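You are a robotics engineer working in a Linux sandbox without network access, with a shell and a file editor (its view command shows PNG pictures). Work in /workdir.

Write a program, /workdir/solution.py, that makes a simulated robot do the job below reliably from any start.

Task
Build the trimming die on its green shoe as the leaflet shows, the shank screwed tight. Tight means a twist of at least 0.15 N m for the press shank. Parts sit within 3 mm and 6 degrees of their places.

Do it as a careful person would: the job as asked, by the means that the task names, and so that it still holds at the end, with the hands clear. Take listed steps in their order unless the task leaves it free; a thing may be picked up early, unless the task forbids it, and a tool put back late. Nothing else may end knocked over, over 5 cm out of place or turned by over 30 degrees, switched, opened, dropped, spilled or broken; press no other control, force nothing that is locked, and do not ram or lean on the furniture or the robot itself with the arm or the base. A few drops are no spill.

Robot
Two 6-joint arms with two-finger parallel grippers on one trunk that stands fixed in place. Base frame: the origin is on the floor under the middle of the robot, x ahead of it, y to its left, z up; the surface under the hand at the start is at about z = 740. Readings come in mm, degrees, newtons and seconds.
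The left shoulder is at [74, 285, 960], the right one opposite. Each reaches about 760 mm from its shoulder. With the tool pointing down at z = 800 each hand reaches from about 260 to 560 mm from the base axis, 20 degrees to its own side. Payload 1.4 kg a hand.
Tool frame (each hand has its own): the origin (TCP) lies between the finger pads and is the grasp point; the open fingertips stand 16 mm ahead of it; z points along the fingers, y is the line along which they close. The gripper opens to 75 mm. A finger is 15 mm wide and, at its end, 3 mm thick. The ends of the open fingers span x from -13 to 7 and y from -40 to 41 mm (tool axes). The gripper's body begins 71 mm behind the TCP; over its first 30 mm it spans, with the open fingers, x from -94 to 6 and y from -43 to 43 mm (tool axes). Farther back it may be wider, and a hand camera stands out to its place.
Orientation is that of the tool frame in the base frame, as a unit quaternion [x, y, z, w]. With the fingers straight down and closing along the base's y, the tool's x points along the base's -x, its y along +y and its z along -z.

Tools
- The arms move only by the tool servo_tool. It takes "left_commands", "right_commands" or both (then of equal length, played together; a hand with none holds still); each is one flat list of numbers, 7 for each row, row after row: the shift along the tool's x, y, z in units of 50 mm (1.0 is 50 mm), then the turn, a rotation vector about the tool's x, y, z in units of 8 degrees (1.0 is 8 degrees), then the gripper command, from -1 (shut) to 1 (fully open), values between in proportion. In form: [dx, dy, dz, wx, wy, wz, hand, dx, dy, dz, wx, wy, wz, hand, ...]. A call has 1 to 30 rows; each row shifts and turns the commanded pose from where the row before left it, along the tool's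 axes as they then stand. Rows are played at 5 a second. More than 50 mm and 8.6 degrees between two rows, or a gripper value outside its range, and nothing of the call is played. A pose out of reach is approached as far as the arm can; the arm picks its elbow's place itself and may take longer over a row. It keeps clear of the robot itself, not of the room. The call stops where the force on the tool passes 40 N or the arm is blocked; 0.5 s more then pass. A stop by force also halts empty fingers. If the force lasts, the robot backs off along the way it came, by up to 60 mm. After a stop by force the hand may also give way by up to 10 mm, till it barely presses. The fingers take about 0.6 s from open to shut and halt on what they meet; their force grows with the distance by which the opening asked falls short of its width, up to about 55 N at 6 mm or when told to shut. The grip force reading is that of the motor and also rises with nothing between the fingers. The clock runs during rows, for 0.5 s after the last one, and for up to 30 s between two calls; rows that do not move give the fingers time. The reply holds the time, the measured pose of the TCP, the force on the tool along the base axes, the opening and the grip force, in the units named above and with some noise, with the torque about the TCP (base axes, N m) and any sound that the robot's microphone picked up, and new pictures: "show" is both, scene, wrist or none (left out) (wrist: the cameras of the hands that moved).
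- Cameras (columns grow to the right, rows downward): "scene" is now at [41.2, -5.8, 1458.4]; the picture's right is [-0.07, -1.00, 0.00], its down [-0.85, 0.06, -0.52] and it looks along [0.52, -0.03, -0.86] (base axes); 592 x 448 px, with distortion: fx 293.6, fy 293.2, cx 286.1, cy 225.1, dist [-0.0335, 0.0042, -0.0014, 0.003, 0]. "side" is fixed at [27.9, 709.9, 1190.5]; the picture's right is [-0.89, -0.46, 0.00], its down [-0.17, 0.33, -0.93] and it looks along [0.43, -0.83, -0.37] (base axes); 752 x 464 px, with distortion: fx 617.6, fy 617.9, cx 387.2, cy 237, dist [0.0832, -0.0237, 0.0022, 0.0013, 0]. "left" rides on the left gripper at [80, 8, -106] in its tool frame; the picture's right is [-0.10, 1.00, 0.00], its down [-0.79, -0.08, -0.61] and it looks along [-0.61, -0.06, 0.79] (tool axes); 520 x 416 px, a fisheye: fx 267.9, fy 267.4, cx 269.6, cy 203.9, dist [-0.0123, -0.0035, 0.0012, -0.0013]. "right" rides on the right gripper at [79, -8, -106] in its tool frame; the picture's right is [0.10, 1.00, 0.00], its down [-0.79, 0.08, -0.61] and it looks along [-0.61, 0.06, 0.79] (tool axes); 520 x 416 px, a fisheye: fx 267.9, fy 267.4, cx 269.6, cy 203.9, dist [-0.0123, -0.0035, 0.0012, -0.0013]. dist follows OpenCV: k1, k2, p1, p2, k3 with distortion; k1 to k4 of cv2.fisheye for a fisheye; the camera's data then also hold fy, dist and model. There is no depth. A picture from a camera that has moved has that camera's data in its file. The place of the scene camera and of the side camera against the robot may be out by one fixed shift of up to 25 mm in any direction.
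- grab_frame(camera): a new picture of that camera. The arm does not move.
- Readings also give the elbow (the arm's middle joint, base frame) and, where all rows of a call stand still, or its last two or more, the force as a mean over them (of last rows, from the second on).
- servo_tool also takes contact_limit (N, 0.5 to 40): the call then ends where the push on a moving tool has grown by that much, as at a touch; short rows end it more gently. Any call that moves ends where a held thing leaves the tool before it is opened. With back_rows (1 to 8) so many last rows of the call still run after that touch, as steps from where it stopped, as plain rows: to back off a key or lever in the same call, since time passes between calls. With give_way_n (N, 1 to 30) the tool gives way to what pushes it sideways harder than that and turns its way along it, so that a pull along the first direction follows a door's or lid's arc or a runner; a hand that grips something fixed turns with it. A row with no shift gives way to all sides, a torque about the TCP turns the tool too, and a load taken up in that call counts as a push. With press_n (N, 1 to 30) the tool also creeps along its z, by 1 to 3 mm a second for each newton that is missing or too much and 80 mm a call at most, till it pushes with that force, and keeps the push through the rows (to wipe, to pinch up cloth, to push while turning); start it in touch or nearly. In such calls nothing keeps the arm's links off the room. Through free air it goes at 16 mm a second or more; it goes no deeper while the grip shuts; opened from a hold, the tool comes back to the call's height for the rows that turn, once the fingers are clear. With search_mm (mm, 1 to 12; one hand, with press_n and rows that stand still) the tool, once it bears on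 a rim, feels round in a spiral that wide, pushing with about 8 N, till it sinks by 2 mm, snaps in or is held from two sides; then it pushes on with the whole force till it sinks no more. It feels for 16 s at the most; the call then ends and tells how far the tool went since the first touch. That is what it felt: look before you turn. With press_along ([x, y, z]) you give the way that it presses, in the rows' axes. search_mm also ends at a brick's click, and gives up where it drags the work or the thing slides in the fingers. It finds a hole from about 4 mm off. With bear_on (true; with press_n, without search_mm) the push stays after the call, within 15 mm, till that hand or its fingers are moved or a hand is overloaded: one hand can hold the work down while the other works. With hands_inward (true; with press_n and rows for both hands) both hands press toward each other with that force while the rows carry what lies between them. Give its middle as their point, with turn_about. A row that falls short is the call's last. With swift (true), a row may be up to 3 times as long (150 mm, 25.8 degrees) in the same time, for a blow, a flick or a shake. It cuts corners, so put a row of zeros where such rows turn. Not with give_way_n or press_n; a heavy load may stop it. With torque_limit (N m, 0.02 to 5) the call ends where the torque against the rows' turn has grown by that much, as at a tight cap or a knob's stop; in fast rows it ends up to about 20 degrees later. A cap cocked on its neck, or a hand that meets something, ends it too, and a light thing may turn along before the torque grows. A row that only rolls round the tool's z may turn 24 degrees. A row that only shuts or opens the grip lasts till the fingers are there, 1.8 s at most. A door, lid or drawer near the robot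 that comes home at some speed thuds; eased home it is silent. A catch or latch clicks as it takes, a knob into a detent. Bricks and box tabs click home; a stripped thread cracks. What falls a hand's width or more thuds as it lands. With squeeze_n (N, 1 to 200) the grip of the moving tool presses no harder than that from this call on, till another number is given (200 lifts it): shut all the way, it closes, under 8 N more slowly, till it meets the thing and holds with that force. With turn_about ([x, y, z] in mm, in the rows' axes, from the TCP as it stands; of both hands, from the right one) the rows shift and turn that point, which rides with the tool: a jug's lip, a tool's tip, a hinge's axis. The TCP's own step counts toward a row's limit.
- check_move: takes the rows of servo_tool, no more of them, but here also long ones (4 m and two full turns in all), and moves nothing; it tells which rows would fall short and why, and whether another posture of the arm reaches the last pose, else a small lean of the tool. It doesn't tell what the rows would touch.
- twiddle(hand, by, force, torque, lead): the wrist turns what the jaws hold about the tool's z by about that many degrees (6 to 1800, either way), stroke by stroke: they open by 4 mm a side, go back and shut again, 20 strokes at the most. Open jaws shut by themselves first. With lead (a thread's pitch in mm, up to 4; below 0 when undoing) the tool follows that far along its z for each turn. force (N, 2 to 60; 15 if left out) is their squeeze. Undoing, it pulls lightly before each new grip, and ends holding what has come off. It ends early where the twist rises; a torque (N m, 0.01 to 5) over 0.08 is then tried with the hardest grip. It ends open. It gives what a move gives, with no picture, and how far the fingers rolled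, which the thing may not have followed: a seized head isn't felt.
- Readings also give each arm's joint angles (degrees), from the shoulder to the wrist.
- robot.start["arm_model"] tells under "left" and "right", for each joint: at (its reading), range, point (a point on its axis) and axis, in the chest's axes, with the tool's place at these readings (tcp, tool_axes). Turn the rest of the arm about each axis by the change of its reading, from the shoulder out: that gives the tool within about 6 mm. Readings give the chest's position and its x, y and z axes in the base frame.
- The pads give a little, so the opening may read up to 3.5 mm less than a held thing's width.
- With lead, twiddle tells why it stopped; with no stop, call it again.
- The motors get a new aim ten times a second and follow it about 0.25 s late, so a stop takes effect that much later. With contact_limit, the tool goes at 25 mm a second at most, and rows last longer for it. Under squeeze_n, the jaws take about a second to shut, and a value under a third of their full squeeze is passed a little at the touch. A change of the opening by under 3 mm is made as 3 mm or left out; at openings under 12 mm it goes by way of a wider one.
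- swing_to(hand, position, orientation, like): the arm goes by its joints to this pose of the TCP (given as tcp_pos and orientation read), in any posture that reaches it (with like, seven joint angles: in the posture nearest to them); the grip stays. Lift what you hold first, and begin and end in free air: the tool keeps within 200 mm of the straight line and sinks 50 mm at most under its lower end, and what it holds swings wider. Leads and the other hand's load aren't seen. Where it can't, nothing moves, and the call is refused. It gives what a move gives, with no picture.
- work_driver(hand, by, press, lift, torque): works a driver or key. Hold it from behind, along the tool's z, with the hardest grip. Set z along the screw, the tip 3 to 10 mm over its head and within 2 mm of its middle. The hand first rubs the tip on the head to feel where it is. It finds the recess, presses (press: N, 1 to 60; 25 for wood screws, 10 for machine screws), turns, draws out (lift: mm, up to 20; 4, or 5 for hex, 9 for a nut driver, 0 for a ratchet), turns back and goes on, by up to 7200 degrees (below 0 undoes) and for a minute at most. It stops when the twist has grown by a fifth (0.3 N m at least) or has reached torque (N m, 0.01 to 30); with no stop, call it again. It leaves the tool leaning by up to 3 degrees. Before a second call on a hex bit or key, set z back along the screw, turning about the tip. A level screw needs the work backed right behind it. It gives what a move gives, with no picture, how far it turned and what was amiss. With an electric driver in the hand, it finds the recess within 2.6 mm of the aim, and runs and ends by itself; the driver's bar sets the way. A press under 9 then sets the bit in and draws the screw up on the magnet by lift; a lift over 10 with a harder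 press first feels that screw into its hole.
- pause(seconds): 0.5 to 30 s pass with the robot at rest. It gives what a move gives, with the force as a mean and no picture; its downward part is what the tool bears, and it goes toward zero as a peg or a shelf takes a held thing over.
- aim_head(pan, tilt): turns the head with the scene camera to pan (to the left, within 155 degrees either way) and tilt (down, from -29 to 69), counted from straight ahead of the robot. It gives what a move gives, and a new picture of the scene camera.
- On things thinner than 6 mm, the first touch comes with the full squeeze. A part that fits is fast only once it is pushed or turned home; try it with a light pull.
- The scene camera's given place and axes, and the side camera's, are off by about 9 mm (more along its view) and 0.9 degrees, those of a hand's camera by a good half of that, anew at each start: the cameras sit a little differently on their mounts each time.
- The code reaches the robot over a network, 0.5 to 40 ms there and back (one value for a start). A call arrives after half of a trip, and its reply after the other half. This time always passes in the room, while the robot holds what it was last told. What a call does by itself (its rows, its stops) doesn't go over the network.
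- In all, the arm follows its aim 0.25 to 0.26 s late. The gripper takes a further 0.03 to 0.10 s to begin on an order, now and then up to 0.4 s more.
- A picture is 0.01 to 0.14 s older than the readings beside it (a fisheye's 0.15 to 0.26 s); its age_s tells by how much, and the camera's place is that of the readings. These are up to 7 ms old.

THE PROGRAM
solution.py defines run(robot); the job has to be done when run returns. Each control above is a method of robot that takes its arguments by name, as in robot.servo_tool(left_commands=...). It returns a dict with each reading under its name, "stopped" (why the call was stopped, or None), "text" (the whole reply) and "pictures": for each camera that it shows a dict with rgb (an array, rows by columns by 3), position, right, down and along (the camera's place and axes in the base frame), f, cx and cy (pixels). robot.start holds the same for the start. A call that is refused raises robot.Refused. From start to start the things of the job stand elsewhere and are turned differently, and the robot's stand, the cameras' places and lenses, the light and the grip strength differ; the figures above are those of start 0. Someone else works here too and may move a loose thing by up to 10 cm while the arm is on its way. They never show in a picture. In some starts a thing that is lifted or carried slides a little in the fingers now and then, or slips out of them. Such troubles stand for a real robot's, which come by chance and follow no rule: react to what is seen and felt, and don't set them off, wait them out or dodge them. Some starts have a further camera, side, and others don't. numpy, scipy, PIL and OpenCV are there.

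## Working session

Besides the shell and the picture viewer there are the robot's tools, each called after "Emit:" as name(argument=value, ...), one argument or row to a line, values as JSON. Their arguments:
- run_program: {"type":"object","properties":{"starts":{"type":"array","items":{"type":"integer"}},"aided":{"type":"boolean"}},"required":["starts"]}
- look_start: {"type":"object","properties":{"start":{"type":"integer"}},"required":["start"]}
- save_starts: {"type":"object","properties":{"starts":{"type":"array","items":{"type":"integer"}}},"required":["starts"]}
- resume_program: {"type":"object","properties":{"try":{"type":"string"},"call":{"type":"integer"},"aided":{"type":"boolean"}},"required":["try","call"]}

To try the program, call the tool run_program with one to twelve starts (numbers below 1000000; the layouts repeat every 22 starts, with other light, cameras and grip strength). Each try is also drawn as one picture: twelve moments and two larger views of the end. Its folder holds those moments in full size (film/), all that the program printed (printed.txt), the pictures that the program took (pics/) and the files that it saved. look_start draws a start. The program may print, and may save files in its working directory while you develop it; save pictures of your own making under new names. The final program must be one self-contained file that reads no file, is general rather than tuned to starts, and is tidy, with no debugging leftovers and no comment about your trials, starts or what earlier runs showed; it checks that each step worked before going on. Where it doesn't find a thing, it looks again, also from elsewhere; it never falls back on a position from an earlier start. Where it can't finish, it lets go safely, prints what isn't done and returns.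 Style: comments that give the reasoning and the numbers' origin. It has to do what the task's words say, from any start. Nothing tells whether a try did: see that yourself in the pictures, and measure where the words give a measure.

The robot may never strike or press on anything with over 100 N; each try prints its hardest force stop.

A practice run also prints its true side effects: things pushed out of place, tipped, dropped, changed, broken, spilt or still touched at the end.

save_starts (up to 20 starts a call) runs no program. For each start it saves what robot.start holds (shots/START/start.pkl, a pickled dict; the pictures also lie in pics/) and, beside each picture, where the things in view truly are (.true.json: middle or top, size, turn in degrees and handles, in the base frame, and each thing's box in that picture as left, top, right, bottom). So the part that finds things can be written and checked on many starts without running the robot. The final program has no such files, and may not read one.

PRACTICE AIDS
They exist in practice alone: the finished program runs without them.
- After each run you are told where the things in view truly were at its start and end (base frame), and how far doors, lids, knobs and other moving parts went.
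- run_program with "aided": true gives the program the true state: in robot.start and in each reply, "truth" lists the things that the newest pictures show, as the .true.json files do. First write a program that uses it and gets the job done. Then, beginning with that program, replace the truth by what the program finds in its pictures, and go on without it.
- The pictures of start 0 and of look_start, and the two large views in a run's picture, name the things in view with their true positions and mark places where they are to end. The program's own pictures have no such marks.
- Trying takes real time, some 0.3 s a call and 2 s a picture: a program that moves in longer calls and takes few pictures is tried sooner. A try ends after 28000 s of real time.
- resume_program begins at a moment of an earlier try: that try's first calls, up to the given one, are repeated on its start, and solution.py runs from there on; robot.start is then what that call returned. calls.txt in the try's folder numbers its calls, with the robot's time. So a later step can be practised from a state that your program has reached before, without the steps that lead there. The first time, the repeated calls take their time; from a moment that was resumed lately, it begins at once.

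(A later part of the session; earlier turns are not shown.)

```bash
cd /workdir && cat src/c_arm.py src/d_space.py
```

```text
# ---------------------------------------------------------------------------
# The gripper, in its tool frame. The fingertips and the body are from the robot's
# description; the outline of the fingers and the camera's bracket are from pictures.
# ---------------------------------------------------------------------------

TIP, WIDE_OPEN = 16.0, 75.0
FINGER = np.array([(TIP, -5, 2.2), (-13, -27, 7.5), (-50, -77, 23.1), (-64, -98, 23.1)])  # z, -x end, thickness
FINGER_EDGE = 7.0  # its +x end, which faces the camera
HAND = np.array([box((-98, 8), (-46, 46), (-170, -58)), box((0, 102), (-22, 22), (-134, -104))])


def finger_corners(gap, side):
    return np.array([[(x, side * (gap / 2 + t), z) for x in (FINGER_EDGE, end) for t in (0, thick)]
                     for z, end, thick in FINGER])


def finger_shape(gap):
    """The edges that the hand's camera sees against the room: outer side, inner slope and tip."""
    rows = []
    for side in (-1, 1):
        c = finger_corners(gap, side)
        for a, b in ((c[0, 1], c[1, 1]), (c[1, 1], c[2, 1]), (c[0, 2], 0.2 * c[0, 2] + 0.8 * c[1, 2])):
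            rows.append(edge_rows(np.linspace(a, b, 14)[2:-2], unit(b - a), (1, 0, 0), (0, side, 0), SHARP))
        tip = np.linspace(c[0, 0], c[0, 1], 6)[1:-1] - 2.1 * UP  # its corner is rounded off
        rows.append(edge_rows(tip, (0, 1, 0), (1, 0, 0), (0, 0, 1), SHARP))
    return Shape(rows, [])


def camera_mount(side):
    """The hand camera's nominal pose in the tool frame, as the pictures' data give it."""
    return shift(79.5, 7.4 * side, -106.1) @ rz(5.6 * side) @ ry(-37.76) @ rz(90)


def mask_gripper(shot, mount, gap):
    """Takes the hand's own fingers and body out of a shot, with 2 pixels to spare."""
    pieces = [c[i:i + 2].reshape(-1, 3) for c in (finger_corners(gap, -1), finger_corners(gap, 1)) for i in range(3)]
    pieces += [np.array([(x, y, z) for x in (-90, 9) for y in (y0, y0 + 25) for z in (-60, -170)])
               for y0 in range(-50, 50, 25)]
    own = np.zeros_like(shot.free)
    for points in pieces:
        points = np.r_[points, ((points[:, None] + points) / 2).reshape(-1, 3)]
        uv = shot.lens(carry(inv(mount), points))
        cv2.fillConvexPoly(own, cv2.convexHull(np.round(uv).astype(np.int32)), 1)
    shot.free[cv2.dilate(own, np.ones((5, 5))) > 0] = 0
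    rows, columns = np.indices(own.shape)
    shot.free[np.hypot(columns - shot.centre[0], rows - shot.centre[1]) > LENS_CIRCLE * shot.focus[0]] = 0


LENS_CIRCLE = 1.0  # radians from the view's middle to the black corners of a fisheye picture

# ---------------------------------------------------------------------------
# Calibration. The hand lies degrees away from where the motors read it, so one Kalman
# filter learns both arms' errors from pictures of the shoe, whose place it learns too.
# ---------------------------------------------------------------------------

# For each arm, six numbers of each kind. The means and sigmas come from fitting this model
# to pictures of the shoe from all over the bench.
ARM_ERRORS = (
    ([0] * 6, [0.9, 0.7, 0.7, 2.5, 2.5, 2.8]),                                     # joint offsets
    ([0] * 6, [0.03, 0.03, 0.04, 0.05, 0.05, 0.05]),                               # the rest, at this posture
    ([0, 0.035, 0, 0.26, 0.2, 0], [0.001, 0.025, 0.035, 0.08, 0.07, 0.1]),         # sag, degrees a N m
    ([-0.15, -0.04, 0, 0.01, -0.04, -0.03], [0.03] * 6),                           # play, by way of travel
    ([0, 0.27, 0.17, 0.08, 0.08, 0], [0.001, 0.001, 0.001, 0.05, 0.05, 0.06]),     # play, by side of the weight
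    ([0] * 6, [3, 3, 6, 0.006, 0.006, 0.006]),                                     # the camera on its mount
    ([0, 0, 3, 0, -0.009, 0], [8, 4, 3, 0.006, 0.006, 0.0001]),                    # the arm on the trunk
)
PER_ARM = 6 * len(ARM_ERRORS)
POSTURE_MEMORY = 40.0  # degrees of joint travel over which the "rest" is forgotten
SHOT_NOISE = spread(0.12, 0.12, 0.12, 0.04, 0.04, 0.04)  # of a camera's pose, from rounded readings


class Calibration:
    def __init__(self):
        means, sigmas = (np.tile(np.ravel([e[i] for e in ARM_ERRORS]), 2) for i in (0, 1))
        self.x, self.P = np.r_[means, 0.0, 0.0, 0.0], np.diag(np.r_[sigmas, 1, 1, 1] ** 2)

    @staticmethod
    def block(side, kind):
        first = (0 if side > 0 else PER_ARM) + 6 * kind
        return slice(first, first + 6)

    def error(self, side, causes):
        """True joint angles less the read ones, given what each of the first five kinds goes with."""
        return sum(self.x[self.block(side, k)] * cause for k, cause in enumerate(causes))

    def mount(self, side):
        return camera_mount(side) @ step_pose(self.x[self.block(side, 5)])

    def stand(self, side):
        """Takes the frame in which the arm reads its pose to the room's."""
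        return shift(*arm_base(side)) @ step_pose(self.x[self.block(side, 6)]) @ shift(*-arm_base(side))

    def camera(self, side, q, causes):
        return self.stand(side) @ tool_pose(side, q + self.error(side, causes)) @ self.mount(side)

    def shoe(self):
        return shift(*self.x[-3:-1], SHOE_TOP) @ rz(self.x[-1])

    def set_shoe(self, T, mm, degrees):
        self.x[-3:] = *T[:2, 3], heading(T[:3, 0])
        self.P[-3:], self.P[:, -3:] = 0, 0
        self.P[-3:, -3:] = np.diag([mm, mm, degrees]) ** 2

    def travelled(self, side, degrees):
        rest, keep = self.block(side, 1), math.exp(-degrees / POSTURE_MEMORY)
        self.x[rest] *= keep
        self.P[rest] *= keep
        self.P[:, rest] *= keep
        self.P[rest, rest] += (1 - keep ** 2) * np.diag(ARM_ERRORS[1][1]) ** 2

    def camera_slopes(self, side, q, causes):
        """The camera's step, in its own axes, for a unit of each state."""
        G = np.zeros((6, len(self.x)))
        J = step_in(inv(self.mount(side))) @ jacobian(side, q + self.error(side, causes))
        for k, cause in enumerate(causes):
            G[:, self.block(side, k)] = J * cause
        G[:, self.block(side, 5)] = np.eye(6)
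        G[:, self.block(side, 6)] = step_in(inv(self.camera(side, q, causes)) @ shift(*arm_base(side)))
        return G

    def learn(self, fit, G, noise):
        """Takes in a fit whose shape steps by G for a unit of each state, unless it is too strange."""
        change, P, surprise = kalman(self.P, fit.rows @ G, fit.values,
                                     np.eye(len(fit.rows)) + fit.rows @ noise @ fit.rows.T)
        if surprise < 40:
            self.x, self.P = self.x + change, P
        return surprise < 40

    def learn_from_shoe(self, shot, blockers=()):
        to_shoe = step_in(inv(self.shoe()) @ shot.T)
        G = -to_shoe @ self.camera_slopes(*shot.taken)
        G[:2, -3:-1], G[5, -1] = self.shoe()[:2, :2].T, np.pi / 180
        noise = to_shoe @ SHOT_NOISE @ to_shoe.T
        fit = Fit([shot], SHOE, self.shoe(), G @ self.P @ G.T + noise, blockers)
        fit.used = fit.score > 0.4 and fit.count > 50 and self.learn(fit, G, noise)
        shot.T = self.camera(*shot.taken)
        return fit

    def learn_from_fingers(self, arm, shot):
        mount = self.mount(arm.side)
        G = np.zeros((6, len(self.x)))
        G[:, self.block(arm.side, 5)] = -step_in(mount)
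        noise = spread(0.4, 0.15, 0.4, 0.3, 0.3, 0.3)
        fit = Fit([Shot(shot.picture, np.eye(4))], finger_shape(arm.gap), inv(mount), G @ self.P @ G.T + noise)
        return fit.score > 0.5 and self.learn(fit, G, noise)


# ---------------------------------------------------------------------------
# Moving an arm
# ---------------------------------------------------------------------------

# The joints are springs with friction. These figures come from comparing commands with readings.
GIVE = np.degrees([1 / 80, 1 / 80, 1 / 80, 1 / 10, 1 / 10, 1 / 10])  # degrees for a N m
FLEX = np.array([0, 0.04, 0.03, 0.26, 0.2, 0.2])  # and so many more in the gears, which the motors cannot read
LAG = np.array([0.27, 0.21, 0.2, 0.35, 0.45, 0.42])  # degrees by which a moving joint trails its command
LAG_BY_LOAD = np.array([0, 0.055, 0.05, 0.07, 0.07, 0])  # and so many more for each N m that it bears
STILL = np.array([0.03, 0.06, 0.06, 0.08, 0.1, 0.15])  # joint moves too small to be worth making
ROW_MM, ROW_DEGREES, ROWS_PER_CALL = 44.0, 7.6, 30  # a little under the limits of servo_tool
ROW_UNITS = np.repeat([50.0, math.radians(8)], 3)


class Arm:
    def __init__(self, robot, name, calibration):
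        self.robot, self.name, self.side, self.calibration = robot, name, SIDES[name], calibration
        self.q, self.grip, self.stop = None, 1.0, None
        self.load = (0.0, np.zeros(3))  # newtons that pull the tool down (a push counts below 0), and where
        self.way = np.zeros(6)  # for each joint, which way it last ran
        self.lag = LAG.copy()
        self.doubt = np.tile(np.diag([0.3, 0.08]) ** 2, (6, 1, 1))  # covariance of each joint's aim and lag
        self.read(robot.start)
        self.aim = self.q.copy()  # the joint angles of the commanded pose, which is never reported

    def read(self, reply):
        reading = lambda key: np.array(reply[f"{self.name}_{key}"], float)
        T = pose(Rotation.from_quat(reading("orientation")).as_matrix(), reading("tcp_pos"))
        q = np.delete(reading("joint angles"), 2)
        # The pose and the joint angles are both rounded; blend them by their precision.
        J, miss = jacobian(self.side, q), step_of(inv(tool_pose(self.side, q)) @ T)
        q = q + kalman(0.04 ** 2 * np.eye(6), J, miss, spread(0.1, 0.1, 0.1, 0.07, 0.07, 0.07))[0]
        if self.q is not None:
            self.calibration.travelled(self.side, norm(q - self.q))
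        self.q, self.reply = q, reply
        self.gap, self.force = float(reading("finger_gap")), reading("ft_force")

    def strain(self, q, way):
        """What the calibration's errors go with, how far a load bends the gears, and how far the command has to lead the joints."""
        extra = joint_torques(self.side, q, [(6, *self.load)])
        own = joint_torques(self.side, q, LINK_WEIGHTS)
        lead = way * (self.lag + LAG_BY_LOAD * abs(own + extra)) - GIVE * extra
        leaning = np.tanh((own + extra) / (1, 0.8, 0.5, 0.1, 0.06, 0.03))
        return np.array([np.ones(6), np.ones(6), own, way, leaning]), FLEX * extra, lead

    def state(self):
        causes, flex, _ = self.strain(self.q, self.way)
        return self.side, self.q + flex, causes

    def joints(self):
        side, q, causes = self.state()
        return q + self.calibration.error(side, causes)

    def links(self, q):
        stand = self.calibration.stand(self.side)
        return [stand @ F for F in links(self.side, q)]

    def joints_for(self, T):
        return joints_for(self.side, inv(self.calibration.stand(self.side)) @ T)

    def tool(self):
        return self.links(self.joints())[6]

    def play(self, aims, rest=0, **options):
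        """Sends one row for each set of commanded joint angles, then rows that stand still."""
        poses = tool_pose(self.side, np.vstack([self.aim, *aims]))
        rows = []
        for whole in inv(poses[:-1]) @ poses[1:]:
            step = step_of(whole)
            count = math.ceil(max(norm(step[:3]) / 49.5, math.degrees(norm(step[3:])) / 8.5, 0.1))
            parts = steps_poses(np.linspace(0, step, count + 1))
            rows += [np.r_[step_of(part) / ROW_UNITS, self.grip] for part in inv(parts[:-1]) @ parts[1:]]
        rows += [np.r_[np.zeros(6), self.grip]] * rest
        for first in range(0, len(rows), ROWS_PER_CALL):
            commands = np.ravel(rows[first:first + ROWS_PER_CALL]).tolist()
            self.read(self.robot.servo_tool(**{f"{self.name}_commands": commands}, **options))
            if self.reply["stopped"] or any("out of reach" in key for key in self.reply):
                self.stop = self.reply["stopped"] or "out of reach"
                self.read(self.robot.pause(seconds=1.0))
                self.aim, self.doubt[:, 0, 0] = self.q.copy(), 9  # the robot now aims near where it stands
                return False
        self.aim = np.array(aims[-1]) if len(aims) else self.aim
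        return True

    def follow(self, path, pace=1.0, rest=0, free=True, **options):
        """Moves along straight lines between true joint angles, at that share of the top speed."""
        path = np.vstack([self.joints(), *path])
        fine = np.vstack([path[:1]] + [np.linspace(a, b, 13)[1:] for a, b in zip(path, path[1:])])
        poses = tool_pose(self.side, fine)
        steps = inv(poses[:-1]) @ poses[1:]
        length = np.r_[0, np.cumsum(np.maximum(norm(steps[:, :3, 3]) / ROW_MM, np.degrees(
            Rotation.from_matrix(steps[:, :3, :3]).magnitude()) / ROW_DEGREES) + 1e-9)]
        # Short rows at both ends keep the arm from overshooting and leave room for the lag.
        count = math.ceil(length[-1] / pace + 1.3)
        speeds = np.minimum(1, np.minimum(0.4 + 0.4 * np.arange(count), 0.3 + 0.35 * np.arange(count)[::-1]) / pace)
        marks = np.cumsum(speeds) / speeds.sum() * length[-1]
        way, turned, aims, run = self.way, path[0], [], np.zeros(6)
        for q in np.array([np.interp(marks, length, column) for column in fine.T]).T:
            turning = abs(q - turned) > STILL
            run = np.where(turning, np.where(np.sign(q - turned) == way, run, 0) + abs(q - turned), run)
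            way, turned = np.where(turning, np.sign(q - turned), way), np.where(turning, q, turned)
            causes, flex, lead = self.strain(q, way)
            aims.append(q - self.calibration.error(self.side, causes) - flex + lead)
        done = self.play(aims, rest, **options)
        self.way = way
        self.doubt += np.diag([0.02, 0.003]) ** 2 * (1 + norm(path[-1] - path[0]))
        if done and free and rest:
            self.learn_lead(path[-1] - self.joints(), run > 0.5)
        return done

    def learn_lead(self, miss, ran):
        """In free air a joint that has run some way ends on its mark, and any other within its lag of it."""
        for j in range(6):
            H, noise = ([1, self.way[j]], 0.2) if ran[j] else ([1, 0], 0.7)
            if abs(miss[j]) > 1.5:
                self.doubt[j, 0, 0] += miss[j] ** 2
            change, self.doubt[j], _ = kalman(self.doubt[j], np.array([H]), miss[[j]], noise ** 2)
            self.aim[j] -= change[0]
            self.lag[j] += change[1]

    def glide(self, T, pace=1.0, rest=0, **options):
        """Moves the tool along a straight line."""
        start = self.tool()
        step = step_of(inv(start) @ T)
        count = math.ceil(norm(step[:3]) / 15 + 0.01)
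        path = self.joints_for(start @ steps_poses(np.linspace(0, step, count + 1)[1:]))
        return np.isfinite(path).all() and self.follow(path, pace, rest, **options)

    def set_opening(self, gap):
        """The fingers follow with the next rows."""
        self.grip = float(np.clip(2 * gap / WIDE_OPEN - 1, -1, 1))

    def shoot(self):
        picture = self.robot.grab_frame(camera=self.name)["pictures"][self.name]
        shot = Shot(picture, self.calibration.camera(*self.state()))
        shot.taken = self.state()
        mask_gripper(shot, self.calibration.mount(self.side), self.gap)
        return shot
# ---------------------------------------------------------------------------
# Clearance and routes
# ---------------------------------------------------------------------------

# The robot's own platform, neck and arm bases, as check_move reports them.
BODY = np.array([box((-200, 160), (-450, 450), (780, 850)), drum(50, (850, 1500)),
                 *[drum(62, (850, 1010), x=60, y=y) for y in (-300, 300)]])


def hand_balls(gap):
    """The gripper as balls (x, y, z, radius), close enough together that no pin fits between."""
    balls = []
    for z in np.r_[TIP - 1.2, 11, 6, 0, np.arange(-7, -60, -8.0)]:
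        end, thick = (np.interp(-z, -FINGER[:, 0], FINGER[:, k]) for k in (1, 2))
        r = thick / 2
        xs = np.linspace(FINGER_EDGE - 0.8 * r, end + r, max(3, round((FINGER_EDGE - end) / (5 + r))))
        balls += [(x, side * (gap / 2 + r), z, r) for x in xs for side in (-1, 1)]
    balls += [(x, y, -76, 18) for x in np.linspace(-82, -9, 4) for y in np.linspace(-32, 32, 4)]
    balls += [(-44, 0, z, 36) for z in (-105, -135, -166)]
    balls += [(x, 0, -122, 12) for x in (0, 22, 44, 66)] + [(88, y, -119, 17) for y in (-8, 8)]
    return np.array(balls)


def ball_clearance(solids, T, balls):
    return (distance_to(solids, carry(T, balls[:, :3])) - balls[:, 3]).min(-1)


def arm_clearance(arm, q, solids, balls):
    """The least room around the hand's balls, and around the wrist and forearm (45 mm thick)."""
    F = arm.links(q)
    wrist, elbow = F[3][..., :3, 3], F[2][..., :3, 3]
    limb = np.stack([F[4][..., :3, 3], wrist, 0.7 * wrist + 0.3 * elbow, 0.4 * wrist + 0.6 * elbow], -2)
    return np.minimum(ball_clearance(solids, F[6], balls), distance_to(solids, limb).min(-1) - 45)


def travel(a, b):
    """The effort of a joint move, in degrees of the big joints."""
    return norm((a - b) * (1, 1, 1, 0.6, 0.6, 0.4))


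def route(arm, goal, solids, balls, margin=14.0):
    """Joint angles that take the arm to the goal and pass the solids by the margin, or None."""
    def clear(a, b, room_at_ends):
        moves = carry(arm.links(np.array([a, (a + b) / 2, b]))[6], balls[::4, :3])
        count = int(norm(np.diff(moves, axis=0)).max(1).sum() / 16) + 3
        t = np.linspace(0, 1, count)
        # Next to an end that is tight itself, only ask that the room opens up on the way.
        wanted = np.minimum(margin, np.minimum(room_at_ends[0] + 2 * t * count, room_at_ends[1] + 2 * (1 - t) * count))
        return all((arm_clearance(arm, a + t[part, None] * (b - a), solids, balls) > wanted[part] - 1).all()
                   for part in (slice(count // 2 % 4, None, 4), slice(None)))

    def ways_up(q):
        T, room = arm.links(q)[6], arm_clearance(arm, q, solids, balls)
        inward = unit((arm_base(arm.side) - T[:3, 3]) * (1, 1, 0))
        offsets = np.array([UP * up + inward * back for up, back in
                            ((35, 0), (80, 0), (80, 60), (140, 0), (140, 100), (210, 60), (210, 180), (40, 120))])
        raised = arm.joints_for(shift(*offsets.T) @ T)
        return [(q, room)] + [(v, margin) for v in raised[joint_room(raised) > 1] if clear(q, v, (room, margin))]

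    start = arm.joints()
    ends = arm_clearance(arm, np.array([start, goal]), solids, balls)
    if clear(start, goal, ends):
        return [goal]
    ups, downs = ways_up(start), ways_up(goal)
    pairs = sorted(((a, b) for a in ups for b in downs),
                   key=lambda p: travel(start, p[0][0]) + travel(p[0][0], p[1][0]) + travel(p[1][0], goal))
    for (a, room_a), (b, room_b) in pairs:
        if clear(a, b, (room_a, room_b)):
            return [a, b, goal]
    for (a, room_a), (b, room_b) in pairs[::-1]:
        over = np.r_[(a[0] + b[0]) / 2, 0, 85, 80, (a[4:] + b[4:]) / 2]  # drawn in and high up
        if clear(a, over, (room_a, margin)) and clear(over, b, (margin, room_b)):
            return [a, over, b, goal]
    return None


def tilted(yaw, pitch, roll=0.0):
    """A tool pointing down, turned by yaw, its fingers swung away from the camera's side by pitch."""
    return rz(yaw) @ ry(-np.asarray(pitch, float)) @ rx(roll) @ DOWN


def viewpoints(arm, target, ranges, aside=15.0, count=1500):
    """Random postures whose camera has the target well clear of the fingers; with the camera's places."""
    rng = np.random.default_rng(1)
    towards = heading(target - arm_base(arm.side))
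    T = tilted(towards + rng.uniform(-115, 115, count), rng.uniform(-40, 50, count), rng.uniform(-30, 30, count))
    camera = T @ arm.calibration.mount(arm.side)
    sight = camera @ ry(rng.uniform(-aside, aside, count)) @ rx(rng.uniform(18, 28, count))
    eyes = target - sight[:, :3, 2] * rng.uniform(*ranges, (count, 1))
    q = arm.joints_for(moved_to(T, eyes - camera[:, :3, 3]))
    good = joint_room(q) > 6
    return q[good], eyes[good]
```

```bash
cd /workdir && cat src/e_parts.py src/f_find.py
```

```text
# ---------------------------------------------------------------------------
# The parts. Each has its origin in its middle and z up as it is built in. The sizes
# were measured by fitting these shapes to pictures from the hand cameras.
# ---------------------------------------------------------------------------

TABLE_TOP, MAT_TOP, SHOE_TOP = 740.0, 752.0, 784.0
BRUSH = 1.5  # the bench counts as this much lower, since fingertips on so soft an arm may brush it
MAT_HALF = np.array([134.0, 400.0])
DOWEL_PLACES = [(x, y) for x in (-38, 38) for y in (-25, 25)]
PILLAR_PLACES = [(-76, 0), (76, 0)]
SHOE = Shape([prism(oblong((-105, 105), (-54.9, 54.9)), (-31, 0), step=7),
              prism(oval(30.5, 10.7), (-31, 0), hole=True),
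              *[prism(oval(6.2, x=x, y=y), (-31, 0), hole=True) for x, y in DOWEL_PLACES],
              *[prism(oval(8.2, x=x, y=y), (-31, 0), hole=True) for x, y in PILLAR_PLACES]],
             [box((-105, 105), (-55, 55), (-32, 0))])  # its origin is on its top

MAT = Shape([prism(oblong(*np.outer(MAT_HALF, (-1, 1))), (-12, 0), step=15)], [box(*np.outer(MAT_HALF, (-1, 1)), (-12, 0))])
RACK = Shape([prism(oblong((-46, 46), (-95, 95)), (0, 22), step=6),
              *[prism(oval(6.3, x=-25, y=y), (0, 22), hole=True) for y in (-75, -25, 25, 75)]],
             [box((-47, 47), (-95, 95), (0, 22))])
BARS = [((-76, 76), (-62, -48)), ((-76, 76), (48, 62)), ((-8, 8), (-48, 48))]
BATTENS = Shape([prism(oblong(*bar), (0, 8)) for bar in BARS], [box(*bar, (0, 8)) for bar in BARS])


def leaflet():
    """An A3 sheet that leans back at 62 degrees; its origin is the middle of its foot."""
    edges = prism(oblong((0, 297), (-210, 210)), (-1, 0), step=12)
    edges[:, :12] = carry(ry(-62), edges[:, :12].reshape(-1, 3)).reshape(-1, 12)
    return Shape([edges], [hull([(x, y, z) for y in (-210, 210) for x, z in ((1, 0), (190, 0), (141, 262))])])


LEAFLET = leaflet()


def tube(radius, height, bore=0.0):
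    return turned([(radius, -height / 2), (radius, height / 2)], (bore, bore))


def plate(thickness, opening, hole):
    z = (-thickness / 2, thickness / 2)
    return Shape([prism(oblong((-96, 96), (-22.9, 22.9)), z, step=6), prism(oval(*opening), z, hole=True),
                  *[prism(oval(hole, x=x), z, hole=True) for x, _ in PILLAR_PLACES]], [box((-96, 96), (-23, 23), z)])


def die_block():
    z, notch = (-9, 9), oval(32, 11.6, y=19, start=0, end=-181)
    return Shape([prism(np.r_[[(-52, 19.2), (-52, -19.2), (52, -19.2), (52, 19.2)], notch], z),
                  *[prism(oval(6.8, x=x, y=-5.5), z, hole=True) for x in (-38, 38)]],
                 [box((-52, 52), (-19.3, 7.5), z),
                  *[hull([(end * x, y, h) for x, y in ((12, 7.5), (27, 12), (32, 19.3), (52, 19.3), (52, 0), (12, 0))
                          for h in z]) for end in (-1, 1)]])


def punch():
    blade, head, stud = (-26, 16), (16, 26), (26, 38)
    return Shape([prism(oval(30, 10), blade), prism(oblong((-36.6, 36.6), (-15.6, 15.6)), head), prism(oval(4.5), stud)],
                 [drum(30, blade, 10), box((-37, 37), (-16, 16), head), drum(4.7, stud)])


JAW_ROOM = 6.0  # between a part and each open finger: three times the arm's usual miss
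PAD = np.array([(0, 4), (0, 8), (0, 12), (3, 12)], float)  # spots on a finger's pad, as (x, z)


def grips(width, face, middles, pitches=range(-180, 180, 6), rolls=(0,), base=np.eye(4), extra=0.0):
    """Ways to close the jaws along y on a face (x range, z range), with a pad's middle near one of the
    given (x, z): the tool's poses in the part's frame, the width, and a cost for a weak or skew hold."""
    k, spot, pitch, roll = (v.ravel() for v in np.meshgrid(range(len(middles)), range(len(PAD)), pitches, rolls))
    aside, ahead = PAD[spot].T
    x, z = np.array(middles, float)[k].T
    G = shift(x, 0, z) @ rx(roll) @ tilted(0, pitch) @ shift(-aside, 0, -ahead)
    points = np.array([(u, 0, v) for u in np.arange(face[0][0], face[0][1] + 0.1, 2) for v in np.arange(*face[1], 1.0)])
    across, _, along = np.moveaxis(carry(inv(G), points + 0.5 * UP), -1, 0)
    on = ((-14 < along) & (along < TIP - 1) & (across < FINGER_EDGE - 1)
          & (across > np.interp(-along, -FINGER[:, 0], FINGER[:, 1]) + 1))
    count = on.sum(1) + 1e-9
    scatter = sum((on * v ** 2).sum(1) / count - ((on * v).sum(1) / count) ** 2 for v in (across, along))
    span = np.sqrt(12 * np.maximum(scatter, 0))  # the length of a line of contact that resists twisting as well
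    cost = (12 / np.maximum(span, 1)) ** 2 + (ahead / 12) ** 3 + (roll / 5) ** 2 + (x / 10) ** 2 + (np.minimum(abs(pitch), 70) / 70) ** 2
    good = span > 5.5
    return base @ G[good], np.full(good.sum(), width), cost[good] + extra


class Kind:
    """What is known about one kind of part, and the seats (poses in the shoe's frame) that it goes to."""

    def __init__(self, name, colour, shape, ways, seats, lead, weight, push=6.0, turns=24, flips=False, rests=(0,), propped=0):
        self.name, self.colour, self.shape, self.seats, self.flips = name, colour, shape, seats, flips
        self.grips, self.widths, self.costs = (np.concatenate(column) for column in zip(*ways))
        self.gaps = np.minimum(self.widths + 2 * JAW_ROOM, WIDE_OPEN)
        self.lead = lead  # how far above its seat it first meets what guides it
        self.weight, self.push = weight, push  # newtons; the push is what it gets at its seat
        self.round = turns > 2
        self.spins = rz(np.arange(turns) * 360 / turns)
        self.likes = np.concatenate([self.spins, self.spins @ rx(180)]) if flips else self.spins
        points = shape.edges[shape.edges[:, 12] != RIM, :3]
        _, picks = np.unique(np.round(points / 7), axis=0, return_index=True)
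        self.points, self.corners = points[picks], points[ConvexHull(points).vertices]
        self.rests = [shift(z=-carry(rx(a), self.corners)[:, 2].min()) @ rx(a) for a in rests]  # on a level at z = 0
        self.stands = self.rests + ([shift(z=propped - self.corners[:, 2].min())] if propped else [])
        balls = hand_balls(self.gaps.min())
        self.outer_balls = balls[ConvexHull(balls[:, :3]).vertices]
        self.outer_places = np.c_[self.outer_balls[:, :3], np.ones(len(self.outer_balls))] @ self.grips.swapaxes(1, 2)


def seats(places, z):
    return [shift(x, y, z) for x, y in places]


def round_grips(radius, z, middles, **more):
    return [grips(2 * radius, ((0, 0), z), [(0, m) for m in middles], **more)]


def flat_grips(width, x, z, middles, base=np.eye(4)):
    return [grips(width, ((-x, x), z), middles, range(-66, 67, 6), range(-12, 13, 4), base)]


PIN = Kind("dowel pin", "grey", turned([(5.3, -22), (5.8, -21), (5.8, 21), (5.3, 22)]), round_grips(6, (-21, 21), (12, 15, 18)),
           seats(DOWEL_PLACES, -6), 28, 0.4, 18, flips=True, rests=(0, 90))
BLOCK = Kind("die block", "grey", die_block(), [way for turn in (0, 180)
                                        for way in flat_grips(27.6, 16, (-9, 9), [(0, 2), (0, 6)], shift(y=-5.5) @ rz(turn))],
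             [rz(turn) @ shift(0, -19.5, 9) for turn in (0, 180)], 16, 4.0, turns=1)
PILLAR = Kind("guide pillar", "grey", tube(7.8, 122), round_grips(8, (-60, 60), (15, 30, 45, 54)), seats(PILLAR_PLACES, 33), 28, 1.9, 14, flips=True, rests=(90,), propped=6)
COLLAR = Kind("stop collar", "red", tube(12.9, 23.6, 8.6), round_grips(13, (-12, 12), (0, 4, 8)),
              seats(PILLAR_PLACES, 12), 94, 0.4, flips=True, rests=(0, 90))
STRIPPER = Kind("stripper plate", "grey", plate(8, (33.8, 13.8), 9.2), flat_grips(46, 30, (-4, 4), [(x, z) for x in (-8, 0, 8) for z in (0, 3)]),
                [shift(z=28)], 70, 4.0, turns=2, propped=8)
SPRING = Kind("die spring", "yellow", tube(13.5, 27.4, 8.6), round_grips(13.5, (-14, 14), (0, 4, 8)),
              seats(PILLAR_PLACES, 46), 62, 0.2, flips=True, rests=(0, 90))
PLATE = Kind("punch plate", "blue", plate(10, (32, 12.2), 11.7), flat_grips(46, 30, (-5, 5), [(x, z) for x in (-8, 0, 8) for z in (0, 3)]),
             [shift(z=65)], 34, 5.3, turns=2, propped=8)
BUSH = Kind("guide bush", "orange", turned([(11.2, -8.8), (11.2, 0.7), (14.3, 0.7), (14.3, 8.8)], (8.7, 8.7)),
            round_grips(14.4, (1, 9), (3.5, 5, 6.5)) + round_grips(11.3, (-9, -1), (-6,)), seats(PILLAR_PLACES, 69), 34, 0.4, 14, rests=(0, 90, 180))
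PUNCH = Kind("punch", "grey", punch(), flat_grips(32, 30, (16, 26), [(x, z) for x in (-8, 0, 8) for z in (20, 23)])
             + round_grips(30, (-26, 10), (-20, -14, -7, 0), base=rz(90), extra=2),
             [shift(z=54)], 42, 4.9, turns=2, rests=(0, 82))
SHANK = Kind("press shank", "grey", turned([(12.3, -20), (12.3, 4), (10, 4.5), (12.3, 14), (12.3, 18), (10.5, 20)], (4.8, 0)),
             round_grips(12.5, (-19, 19), (-12, -4, 4, 12)), [shift(z=100)], 12, 1.2, rests=(0, 90, 180))
KINDS = [PIN, BLOCK, PILLAR, COLLAR, STRIPPER, SPRING, PLATE, BUSH, PUNCH, SHANK]  # in the leaflet's order


class Part:
    def __init__(self, kind, T, cov=None):
        self.kind, self.T, self.cov = kind, T, spread(2, 2, 1, 1, 1, 2) if cov is None else cov
        self.seat = None  # its pose in the shoe's frame, once it is built in

    def solids(self):
        return placed(self.T, self.kind.shape.solids)
# ---------------------------------------------------------------------------
# Finding things. Many shots vote on the colour at each spot above the bench; patches of a
# thing's colour and outline are candidates, and a fit of its edges confirms and places them.
# ---------------------------------------------------------------------------

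CELL = 3.0
PLAN = np.stack(np.meshgrid(np.arange(165, 840, CELL), np.arange(-660, 661, CELL), [0.0], indexing="ij"), -1)[:, :, 0]
# (log red/green, log blue/green), less the mat's in the same camera, which cancels its colour cast.
COLOURS = {"green": (-0.03, 0), "wood": (0.36, -0.18), "grey": (0.21, 0.15), "blue": (-0.19, 0.63),
           "red": (0.95, 0), "yellow": (0.38, -0.75), "orange": (0.6, -0.27)}


def chroma(rgb):
    light = np.log(cv2.GaussianBlur(rgb, (0, 0), 0.7).astype(np.float32) + 10)
    return light[..., ::2] - light[..., 1:2]


def view_worth(shot, points, blockers=()):
    """How well a shot shows points: by nearness and steepness, and 0 where they are out of its sight."""
    to_eye = shot.T[:3, 3] - points
    worth = np.maximum(unit(to_eye)[:, 2] - 0.25, 0) * (300 / norm(to_eye)) ** 3
    at = np.nonzero(worth > 0.015)[0]
    at = at[shot.shows(points[at])]
    seen = np.zeros(len(points))
    seen[at] = worth[at] * ~hidden(blockers, shot.T[:3, 3], points[at], grow=-3)
    return seen


def best_views(shots, point, blockers=(), count=5):
    worth = np.array([view_worth(shot, point[None], blockers)[0] for shot in shots])
    return [shots[k] for k in np.argsort(-worth)[:count] if worth[k] > 0]


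def patches(values, solids, heights, yaws, count, allowed=True, rim=8.0):
    """Where in the plan the outline of some solids stands out most against a rim around it, as (contrast, pose)."""
    reach = -solids[..., 3].min() * 1.42 + rim
    span = CELL * np.arange(-(reach // CELL), reach // CELL + 1)
    grid = np.stack(np.meshgrid(span, span, heights, indexing="ij"), -1)
    contrasts = []
    for yaw in yaws:
        apart = distance_to(placed(rz(yaw), solids), grid).min(-1)
        inside, around = np.clip(0.5 - apart / CELL, 0, 1), (apart > 2) & (apart < 2 + rim)
        contrasts.append(cv2.filter2D(values, -1, inside / inside.sum() - around / around.sum()))
    best, turn, found = np.where(allowed, np.max(contrasts, 0), -1), np.argmax(contrasts, 0), []
    for _ in range(count):
        at = np.unravel_index(best.argmax(), best.shape)
        found.append((best[at], shift(*PLAN[at]) @ rz(yaws[turn[at]])))
        best[norm(PLAN - PLAN[at]) < 4 + 0.4 * reach] = -1
    return found


def find_green(shot, shape, level, yaws, percentiles):
    """In the head camera's picture the shoe is the greenest 3 % of the plan, and the mat the next 20 %."""
    green = sample(chroma(shot.rgb), shot.pixel(PLAN + level * UP)) @ (-0.67, -0.33)
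    _, T = patches(np.clip(green, *np.percentile(green, percentiles)), shape.solids, [-1], yaws, 1, rim=20)[0]
    return shift(z=level) @ T


def ground(mat, points):
    return np.where((abs(carry(inv(mat), points)[..., :2]) < MAT_HALF).all(-1), MAT_TOP, TABLE_TOP)


def settle(kind, T, mat):
    """Lets a part down onto the bench; astride the mat's edge it tips for as long as its middle sinks."""
    across = abs(MAT_HALF - abs(carry(inv(mat), T[:3, 3])[:2])).argmin()
    poses = moved_to(mat @ about(1 - across, np.arange(-44, 45, 2.0)) @ inv(mat) @ T, T[:3, 3])
    points = carry(poses, kind.points)
    lift, k = (ground(mat, points) - points[..., 2]).max(1), len(poses) // 2
    for step in (-1, 1):
        while 0 < k < len(poses) - 1 and lift[k + step] < lift[k] - 0.02:
            k += step
    return shift(z=lift[k]) @ poses[k]


class Survey:
    """What some shots show of the bench."""

    def __init__(self, shots, mat, greens, blockers):
        self.shots, self.mat, self.blockers, self.shares = shots, mat, blockers, {}
        self.ground = PLAN + ground(mat, PLAN)[..., None] * UP
        self.labels = []
        for shot in shots:
            colour = chroma(shot.rgb) - greens[shot.taken[0]]
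            self.labels.append(np.argmin([((colour - np.float32(c)) ** 2).sum(-1) for c in COLOURS.values()], 0).astype(np.uint8))

    def share(self, colour, height):
        """For each spot of the plan, the share of the shots that show that colour so high above the bench."""
        height = 6 * round(height / 6)
        if height not in self.shares:
            points = self.ground.reshape(-1, 3) + height * UP
            votes = np.zeros((len(COLOURS), len(points)), np.float32)
            for shot, labels in zip(self.shots, self.labels):
                worth = view_worth(shot, points, self.blockers)
                at = np.nonzero(worth)[0]
                u, v = np.round(shot.pixel(points[at])).astype(int).T
                votes[labels[v, u], at] += worth[at]
            self.shares[height] = (votes / (votes.sum(0) + 0.03)).reshape(-1, *PLAN.shape[:2])
        return self.shares[height][list(COLOURS).index(colour)]

    def fixture(self, shape, colour, height, yaws, allowed, cov):
        """The best fit of a thing that stands on the bench and has its origin there."""
        _, T = patches(self.share(colour, height), shape.solids, [height - 2], yaws, 1, allowed, 14)[0]
        T = shift(z=ground(self.mat, T[:3, 3])) @ T
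        return Fit(best_views(self.shots, T[:3, 3] + height * UP, count=8), shape, T, cov, self.blockers)

    def candidates(self, kind, count, others, allowed):
        """Parts of a kind that the shots may show, the likeliest first."""
        found, blockers = [], np.concatenate([self.blockers, others])
        for rest in kind.stands:
            lying = abs(rest[2, 2]) < 0.5
            height = rest[2, 3] + (5 if lying else carry(rest, kind.corners)[:, 2].max() - rest[2, 3])
            free = allowed & (distance_to(blockers, self.ground + max(height - 3, 4) * UP) > 3)
            yaws = np.arange(0, 180, 10 if lying or not kind.round else 180)
            for contrast, T in patches(self.share(kind.colour, height), placed(rest, kind.shape.solids),
                                       np.arange(3, height, 6), yaws, count + 3, free):
                if contrast > 0.12:
                    ends = (0, 180) if len(yaws) > 1 and not kind.flips and (lying or len(kind.spins) == 1) else (0,)
                    fits = [self.confirm(kind, T @ rz(end) @ rest, blockers) for end in ends]
                    found.append(max(fits, key=lambda fit: fit.score))
                    found[-1].contrast = contrast
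        return sorted(found, key=lambda fit: -fit.score - 0.4 * fit.contrast)

    def confirm(self, kind, T, blockers):
        propped = carry(T, kind.corners)[:, 2].min()  # by the rack or the battens
        T = shift(z=propped) @ settle(kind, T, self.mat)
        astride = np.ptp(ground(self.mat, carry(T, kind.corners * 1.2))) > 0
        tilt = 7 if astride else 0.7
        cov = in_frame(T, spread(3, 3, 2 if astride else 0.7, tilt, tilt, 6))
        return Fit(best_views(self.shots, T[:3, 3], blockers), kind.shape, T, cov, blockers)
```

```bash
cd /workdir && cat src/g_plan.py src/h_job.py
```

```text
# ---------------------------------------------------------------------------
# Choosing grips, and stops on the way for a part that cannot go to its seat in one move
# ---------------------------------------------------------------------------

HOVER = 45.0  # back from a grip, from where the camera sees the part past the fingertips
MOVE_COST = 8.0  # a further move is as bad as a grip with barely a millimetre of room


def raised(arm, T, height):
    """Joint angles for a tool pose lifted by that much, and drawn in a little if the arm is at full stretch."""
    q = arm.joints_for(shift(z=height) @ T)
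    inward = unit((arm_base(arm.side) - T[:3, 3]) * (1, 1, 0))
    return q if joint_room(q) > 2 else arm.joints_for(shift(*(UP + 0.4 * inward) * height) @ T)


def cramp(distances, balls):
    """The cost of little room; an error of the hand's angle counts for more far from the fingertips."""
    room = ((distances - balls[:, 3]) / (1 + norm(balls[:, :3] - TIP * UP) / 70)).min(-1)
    return np.where(room > 1.0, (3 / np.maximum(room, 1.0)) ** 2, np.inf)


class Stances:
    """How an arm can hold a part at pose T: a cost for each grip and each of the poses that look alike.

    The hand comes and goes along its fingers, and has to carry the part as far as rise above T.
    """

    def __init__(self, arm, kind, T, solids, rise, likes, seat=None):
        self.arm, self.kind, self.likes, self.poses, self.seat = arm, kind, likes, T @ likes, seat
        self.solids = solids, placed(T, kind.shape.solids)
        # As a first bound only the bench is in the way.
        floor = min(carry(T, kind.corners)[:, 2].min(), MAT_TOP) - BRUSH
        self.costs = cramp(np.einsum("lk,gbk->glb", self.poses[:, 2], kind.outer_places) - floor, kind.outer_balls)
        at = np.nonzero(np.isfinite(self.costs))
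        tools = self.tools(*at)
        room = np.where(tools[:, 2, 2] < 0.2, joint_room(arm.joints_for(tools)), -1)  # never from below
        for lift, back in ((rise, 0), (0, HOVER)):
            near = room > 1
            room[near] = np.minimum(room[near], joint_room(arm.joints_for(shift(z=lift) @ tools[near] @ shift(z=-back))))
        self.reach = np.full_like(self.costs, np.inf)
        self.reach[at] = np.where(room > 1, 6 / np.maximum(room, 1), np.inf)
        self.reach += 2 * (kind.round and abs(T[2, 2]) < 0.5)  # it may roll
        self.costs += self.reach
        self.best, self.checked = self.costs.min(1), np.zeros(len(kind.grips), bool)

    def tools(self, grips, likes):
        return self.poses[likes] @ self.kind.grips[grips]

    def check(self, grips):
        """Takes everything in the way into account for those grips; this is slow, so it is done on demand."""
        grips = grips[~self.checked[grips]]
        for gap in np.unique(self.kind.gaps[grips]):
            chosen = grips[self.kind.gaps[grips] == gap]
            rows, likes = np.nonzero(np.isfinite(self.costs[chosen]))
            at, balls = (chosen[rows], likes), hand_balls(gap)
            distances = distance_to(np.concatenate(self.solids), carry(self.tools(*at), balls[:, :3]))
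            self.costs[at] = self.reach[at] + cramp(distances, balls)
        self.checked[grips], self.best[grips] = True, self.costs[grips].min(1)

    def like(self, grip):
        return self.costs[grip].argmin()

    def prefer_long_strokes(self):
        """Adds a cost for how few degrees the hand can turn the part clockwise from each stance."""
        self.check(np.arange(len(self.best)))
        free, self.strokes = self.costs < 5, np.zeros(self.costs.shape)
        for k in range(1, len(self.likes)):
            free = free & np.roll(self.costs < 5, k, 1)
            self.strokes += free * 360 / len(self.likes)
        self.costs += (120 / (self.strokes + 15)) ** 2
        self.best = self.costs.min(1)


Move = namedtuple("Move", "cost part grip source target")


def cheapest_moves(kind, starts, stops, goals, most=3):
    """The cheapest chain of moves from a start over any stops to a goal, as (cost, [(grip, from, to)]).

    Each place is a list of Stances, one for each arm. Chains are tried on the bounds, and the
    grips in them are checked, until one holds up.
    """
    places = starts + stops + goals
    first, last = len(starts), len(starts) + len(stops)
    while True:
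        table = np.array([[stances.best for stances in place] for place in places])  # place, arm, grip
        to_go, rounds = np.r_[np.full(last, np.inf), np.zeros(len(goals))], []
        for _ in range(most if stops else 1):
            onward = (table + to_go[:, None, None])[first:]
            rounds.append((onward.argmin(0) + first, onward.min(0) + kind.costs + MOVE_COST))
            to_go[:last] = (table[:last] + rounds[-1][1]).min((1, 2))
        here, chain, sure = to_go[:first].argmin(), [], True
        cost = to_go[here]
        while np.isfinite(cost) and here < last:
            targets, onward = rounds.pop()
            totals = table[here] + onward
            arm, grip = np.unravel_index(totals.argmin(), totals.shape)
            there = targets[arm, grip]
            chain.append((grip, places[here][arm], places[there][arm]))
            rivals = np.argsort(table[here, arm] + table[there, arm] + kind.costs, kind="stable")[:40]
            for stances in chain[-1][1:]:
                sure &= stances.checked[grip]
                stances.check(np.union1d(rivals, grip))
            here = there
        if sure:
            return cost, chain


def resting_places(kind, mat, things, count=8):
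    """Poses in which a part could be set down on the roomiest spots of the mat."""
    inside = lambda points: (MAT_HALF - abs(carry(inv(mat), points)[..., :2])).min(-1)
    spots = carry(mat, [(x, y, 0) for x in range(-105, 106, 15) for y in range(-375, 376, 15)])
    worth = np.min([distance_to(things, spots + 4 * UP), distance_to(things, spots + 20 * UP),
                    inside(spots) + 25, np.full(len(spots), 75)], 0) - spots[:, 0] / 20
    places = []
    for _ in range(count):
        spot = spots[worth.argmax()]
        worth[norm(spots - spot) < 85] = -np.inf
        for rest in kind.rests:
            turns = 1 if kind.round and abs(rest[2, 2]) > 0.5 else 12 if kind.flips or len(kind.spins) == 2 else 24
            places += list(shift(*spot) @ rz(15 * np.arange(turns)) @ rest)
    points = carry(np.array(places), kind.points)
    return np.array(places)[(distance_to(things, points).min(1) > 10) & (inside(points).min(1) > 3)]


def next_move(arms, kind, starts, goals, mat, bench, things):
    """The first move of the best way to build in a part of that kind, or None.

    starts has each loose part with the things around it, goals each free seat with its pose in the room.
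    """
    def place(T, around, rise, likes, seat=None):
        solids = np.concatenate([bench, around])
        return [Stances(arm, kind, T, solids, rise, likes, seat) for arm in arms]

    sources = [place(part.T, around, 30, kind.likes) for part, around in starts]
    # A part may be let go 2 mm above its seat.
    targets = [place(shift(z=2) @ T, things, kind.lead + 10, kind.spins, seat) for seat, T in goals]
    if kind is SHANK:
        for stances in sum(targets, []):
            stances.prefer_long_strokes()
    cost, chain = cheapest_moves(kind, sources, [], targets)
    if cost > 2 * MOVE_COST + 6:  # no chain of two moves costs less
        stops = [place(T, things, 30, kind.likes) for T in resting_places(kind, mat, things)]
        cost, chain = cheapest_moves(kind, sources, stops, targets)
    if not chain:
        return None
    part = next(part for (part, _), source in zip(starts, sources) if chain[0][1] in source)
    return Move(cost, part, *chain[0])
# ---------------------------------------------------------------------------
# The job
# ---------------------------------------------------------------------------

PARK = np.array([-60.0, 5, 80, 80, 90, 0])  # swung out to the arm's own side, out of the head camera's view


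class Trouble(Exception):
    """A step has not gone as planned."""


class Job:
    def __init__(self, robot):
        self.robot, self.calibration = robot, Calibration()
        self.arms = [Arm(robot, name, self.calibration) for name in SIDES]
        self.parts, self.mat, self.bench, self.fixtures = [], None, BODY, np.zeros((0, FACES, 4))
        self.held, self.in_hand = None, None  # the part in the jaws, and its pose in the tool frame

    def things(self, *without):
        return np.concatenate([self.fixtures, placed(self.calibration.shoe(), SHOE.solids)]
                              + [part.solids() for part in self.parts if part not in without])

    def solids(self, *without):
        return np.concatenate([self.bench, self.things(*without)])

    def plan(self, kind):
        loose = [part for part in self.parts if part.kind is kind and part.seat is None]
        taken = [part.seat for part in self.parts if part.kind is kind and part.seat is not None]
        goals = [(seat, self.calibration.shoe() @ seat) for seat in kind.seats
                 if not any(np.allclose(seat, other) for other in taken)]
        return next_move(self.arms, kind, [(part, self.things(part)) for part in loose], goals, self.mat, self.bench,
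                         self.things(*loose) if len(loose) == 1 else self.things())

    def take_turn(self, arm):
        """Only one arm is over the bench at a time."""
        for other in self.arms:
            if other is not arm and abs(other.q - PARK).max() > 10:
                self.go(other, PARK, 0)

    def go(self, arm, q, rest=3):
        balls = hand_balls(WIDE_OPEN * (arm.grip + 1) / 2 if self.held is None else arm.gap)
        if self.held:
            points = carry(self.in_hand, self.held.kind.points)
            balls = np.r_[balls, np.c_[points, np.zeros(len(points))]]
        path = route(arm, q, self.solids(self.held), balls)
        if path is None:
            raise Trouble("no clear way for the arm")
        if not arm.follow(path, 0.7 if self.held else 1.0, rest):
            raise Trouble(f"the arm was stopped: {arm.stop}")

    def look(self, arm):
        """A picture from the hand, which also serves to calibrate if the shoe is in it."""
        shot = arm.shoot()
        if self.held:
            self.held.T = arm.tool() @ self.in_hand
        shot.shoe = self.calibration.learn_from_shoe(
            shot, np.concatenate([self.fixtures] + [part.solids() for part in self.parts]))
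        for part in self.parts:
            if part.seat is not None:
                part.T = self.calibration.shoe() @ part.seat
        if self.held:
            self.held.T = arm.tool() @ self.in_hand
        return shot

    def calibrate(self, arm, solids):
        """Eight pictures of the shoe from postures as different as can be; two of them also show the fingers."""
        self.take_turn(arm)
        shoe = self.calibration.shoe()[:3, 3]
        q, eyes = viewpoints(arm, shoe, (200, 430), 25)
        good = ((arm_clearance(arm, q, solids, hand_balls(WIDE_OPEN)) > 15)
                & (angle(eyes - shoe, UP) < 52) & (eyes[:, 0] < shoe[0] + 40))
        q, eyes = q[good], eyes[good]
        chosen = [np.argmin(angle(eyes - shoe, UP) + abs(norm(eyes - shoe) - 300) / 5)]
        while len(chosen) < 8:
            chosen.append(norm(q[:, None] - q[chosen]).min(1).argmax())
        for count in range(8):
            k = min(chosen, key=lambda k: travel(q[k], arm.q)) if count else chosen[0]
            chosen.remove(k)
            arm.set_opening(20 if count == 1 else WIDE_OPEN)
            self.go(arm, q[k])
            shot = arm.shoot()
            if count < 2:
                self.calibration.learn_from_fingers(arm, shot)
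                shot.T = self.calibration.camera(*shot.taken)
            self.calibration.learn_from_shoe(shot)
            yield shot

    # -- Holding a part --

    def held_pose(self, arm):
        return arm.tool() @ self.in_hand

    def bring(self, arm, T, pace, rest=2, push=0.0, free=False):
        """Moves the held part straight to pose T, leaning on it with that many newtons."""
        arm.load = (self.held.kind.weight - push, self.in_hand[:3, 3])
        if not arm.glide(T @ inv(self.in_hand), pace, rest, free=free):
            raise Trouble(f"the arm was stopped: {arm.stop}")

    def refit(self, arm, part, cov):
        T, _, scores = locate([self.look(arm)], part.kind.shape, part.T, in_frame(part.T, cov), self.solids(part))
        return T, np.nan_to_num(scores[0])

    def pick(self, move):
        arm, part, kind = move.source.arm, move.part, move.part.kind
        part.T, grip = move.source.poses[move.source.like(move.grip)], kind.grips[move.grip]
        self.take_turn(arm)
        arm.set_opening(kind.gaps[move.grip])
        self.go(arm, arm.joints_for(part.T @ grip @ shift(z=-HOVER)))
        part.T, score = self.refit(arm, part, spread(2, 2, 0.7, 0.5, 0.5, 2))
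        arm.glide(part.T @ grip @ shift(z=-22), 0.6, 2)
        arm.glide(part.T @ grip, 0.15, 2)
        arm.grip = -1.0
        arm.play([], 5, squeeze_n=200)
        # The jaws centre and square what they close on; in their own plane it stays where it stood.
        miss = step_of(inv(arm.tool()) @ part.T @ grip) * (1, 0, 1, 0, 1, 0)
        self.held, self.in_hand = part, step_pose(miss) @ inv(grip)
        self.bring(arm, shift(z=45) @ self.held_pose(arm), 0.3, 3, free=True)

    def seek(self, arm, goal, pecks=14):
        """Sets the part down lightly, each time where its guide is now likeliest to be, until it sinks in."""
        kind = self.held.kind
        off = lambda: (self.held_pose(arm) - goal)[:3, 3]
        grid = np.stack(np.meshgrid(*[np.arange(-8, 8.1, 0.5)] * 2), -1).reshape(-1, 2)
        chance = (1 + norm(grid) ** 2 / 5) ** -2
        caught = lambda at: 1 / (1 + (norm(grid - at[..., None, :]) / 1.8) ** 4)
        drift = np.zeros(2)
        for count in range(pecks):
            aim = grid[(caught(grid) @ chance).argmax()]
            at = lambda z: shift(*aim - drift, kind.lead + z) @ goal
            self.bring(arm, at(8), 0.25, 1, free=not count)
            # A command far below the surface would make the part skid; a push that is fed forward does not.
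            self.bring(arm, at(-1), 0.1, 1)
            landed = off()[:2]
            for push in (3.0, 11.0) if kind.round else (3.0,):
                self.bring(arm, at(-2), 0.1, push=push)
                if off()[2] < kind.lead - 4.5:
                    return off()[:2] / 4 + landed / 4
            chance *= 1 - 0.9 * caught((landed + off()[:2]) / 2)
            drift += 0.6 * (landed - aim)
        raise Trouble(f"the {kind.name} did not go in")

    def lower(self, arm, goal):
        """Takes the part down to its seat, pushing harder wherever it sticks; gives the height that is left."""
        height = lambda: (self.held_pose(arm) - goal)[2, 3]
        push, left, most = 1.0, height(), self.held.kind.push
        while True:
            self.bring(arm, shift(z=max(left - (22 if push < 5 else 6), min(left - 1, -1))) @ goal, 0.2, push=push)
            before, left = left, height()
            if before - left < 2:
                if push >= most:
                    break
                push = min(push + 6, most)
        self.bring(arm, shift(z=left) @ goal, 0.1, push=1)
        return height()

    def release(self, arm, gap):
        part = self.held
        part.T, self.held = self.held_pose(arm), None
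        arm.set_opening(gap)
        arm.load = (0.0, np.zeros(3))
        arm.glide(arm.tool(), 0.2, 4, free=False)
        arm.glide(arm.tool() @ shift(z=-HOVER), 0.4, 3)

    def press_home(self, arm, part):
        """Presses on top of a tight part with the fingertips, which cannot wedge it as a grip can."""
        top = carry(self.calibration.shoe() @ part.seat, part.kind.corners[:, 2].max() * UP)
        edge = np.array([FINGER_EDGE - 2, 0, TIP - 1])
        tools = moved_to(tilted(heading(top - arm_base(arm.side)), np.arange(12, 50, 2)), top) @ shift(*-edge)
        T = tools[np.argmax(joint_room(arm.joints_for(shift(z=30) @ tools)) > 4)]
        height = lambda: (arm.tool() - T)[2, 3]
        arm.set_opening(3)
        self.go(arm, arm.joints_for(shift(z=30) @ T))
        self.look(arm)
        arm.glide(shift(z=part.T[2, 3] - SHOE_TOP - part.seat[2, 3]) @ T, 0.1, 1, free=False)
        for push in (4, 10, 16, 21, 25, 29, 33):
            before = np.inf
            while before - height() > 2:
                before, arm.load = height(), (-push, edge)
                arm.glide(shift(z=max(before - 2, -2)) @ T, 0.1, 2, free=False)
            if height() < 1 and push > 20:
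                break
        arm.load = (-2.0, edge)
        arm.glide(shift(z=height()) @ T, 0.1, 2, free=False)
        left, arm.load = height(), (0.0, np.zeros(3))
        arm.glide(shift(z=30) @ T, 0.3, 3)
        return left

    def set_down(self, move):
        arm, part = move.source.arm, self.held
        goal = move.target.poses[move.target.like(move.grip)]
        self.go(arm, arm.joints_for(shift(z=25) @ goal @ inv(self.in_hand)))
        self.refit(arm, part, spread(1, 1, 1, 1, 1, 1))
        self.bring(arm, shift(z=6) @ goal, 0.25, 1)
        self.bring(arm, shift(z=-1) @ goal, 0.1, 2)
        self.bring(arm, shift(z=-1) @ goal, 0.1, 2, push=2)
        self.release(arm, part.kind.gaps[move.grip])
        part.T, _ = self.refit(arm, part, spread(2, 2, 1, 2, 2, 2))

    def build_in(self, move):
        arm, part, kind, seat = move.source.arm, self.held, self.held.kind, move.target.seat
        goal = lambda: self.calibration.shoe() @ seat @ kind.spins[move.target.like(move.grip)]
        self.go(arm, raised(arm, shift(z=kind.lead + 8) @ goal() @ inv(self.in_hand), 14))
        self.refit(arm, part, spread(1, 1, 1, 1, 1, 1))
        off = self.seek(arm, goal())
        left = self.lower(arm, shift(*off) @ goal())
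        self.release(arm, kind.gaps[move.grip])
        part.seat, part.T = seat, shift(z=left) @ self.calibration.shoe() @ seat
        if left > 2 and kind is PIN:
            self.press_home(arm, part)
        self.refit(arm, part, spread(1, 1, 4, 1, 1, 1))
```

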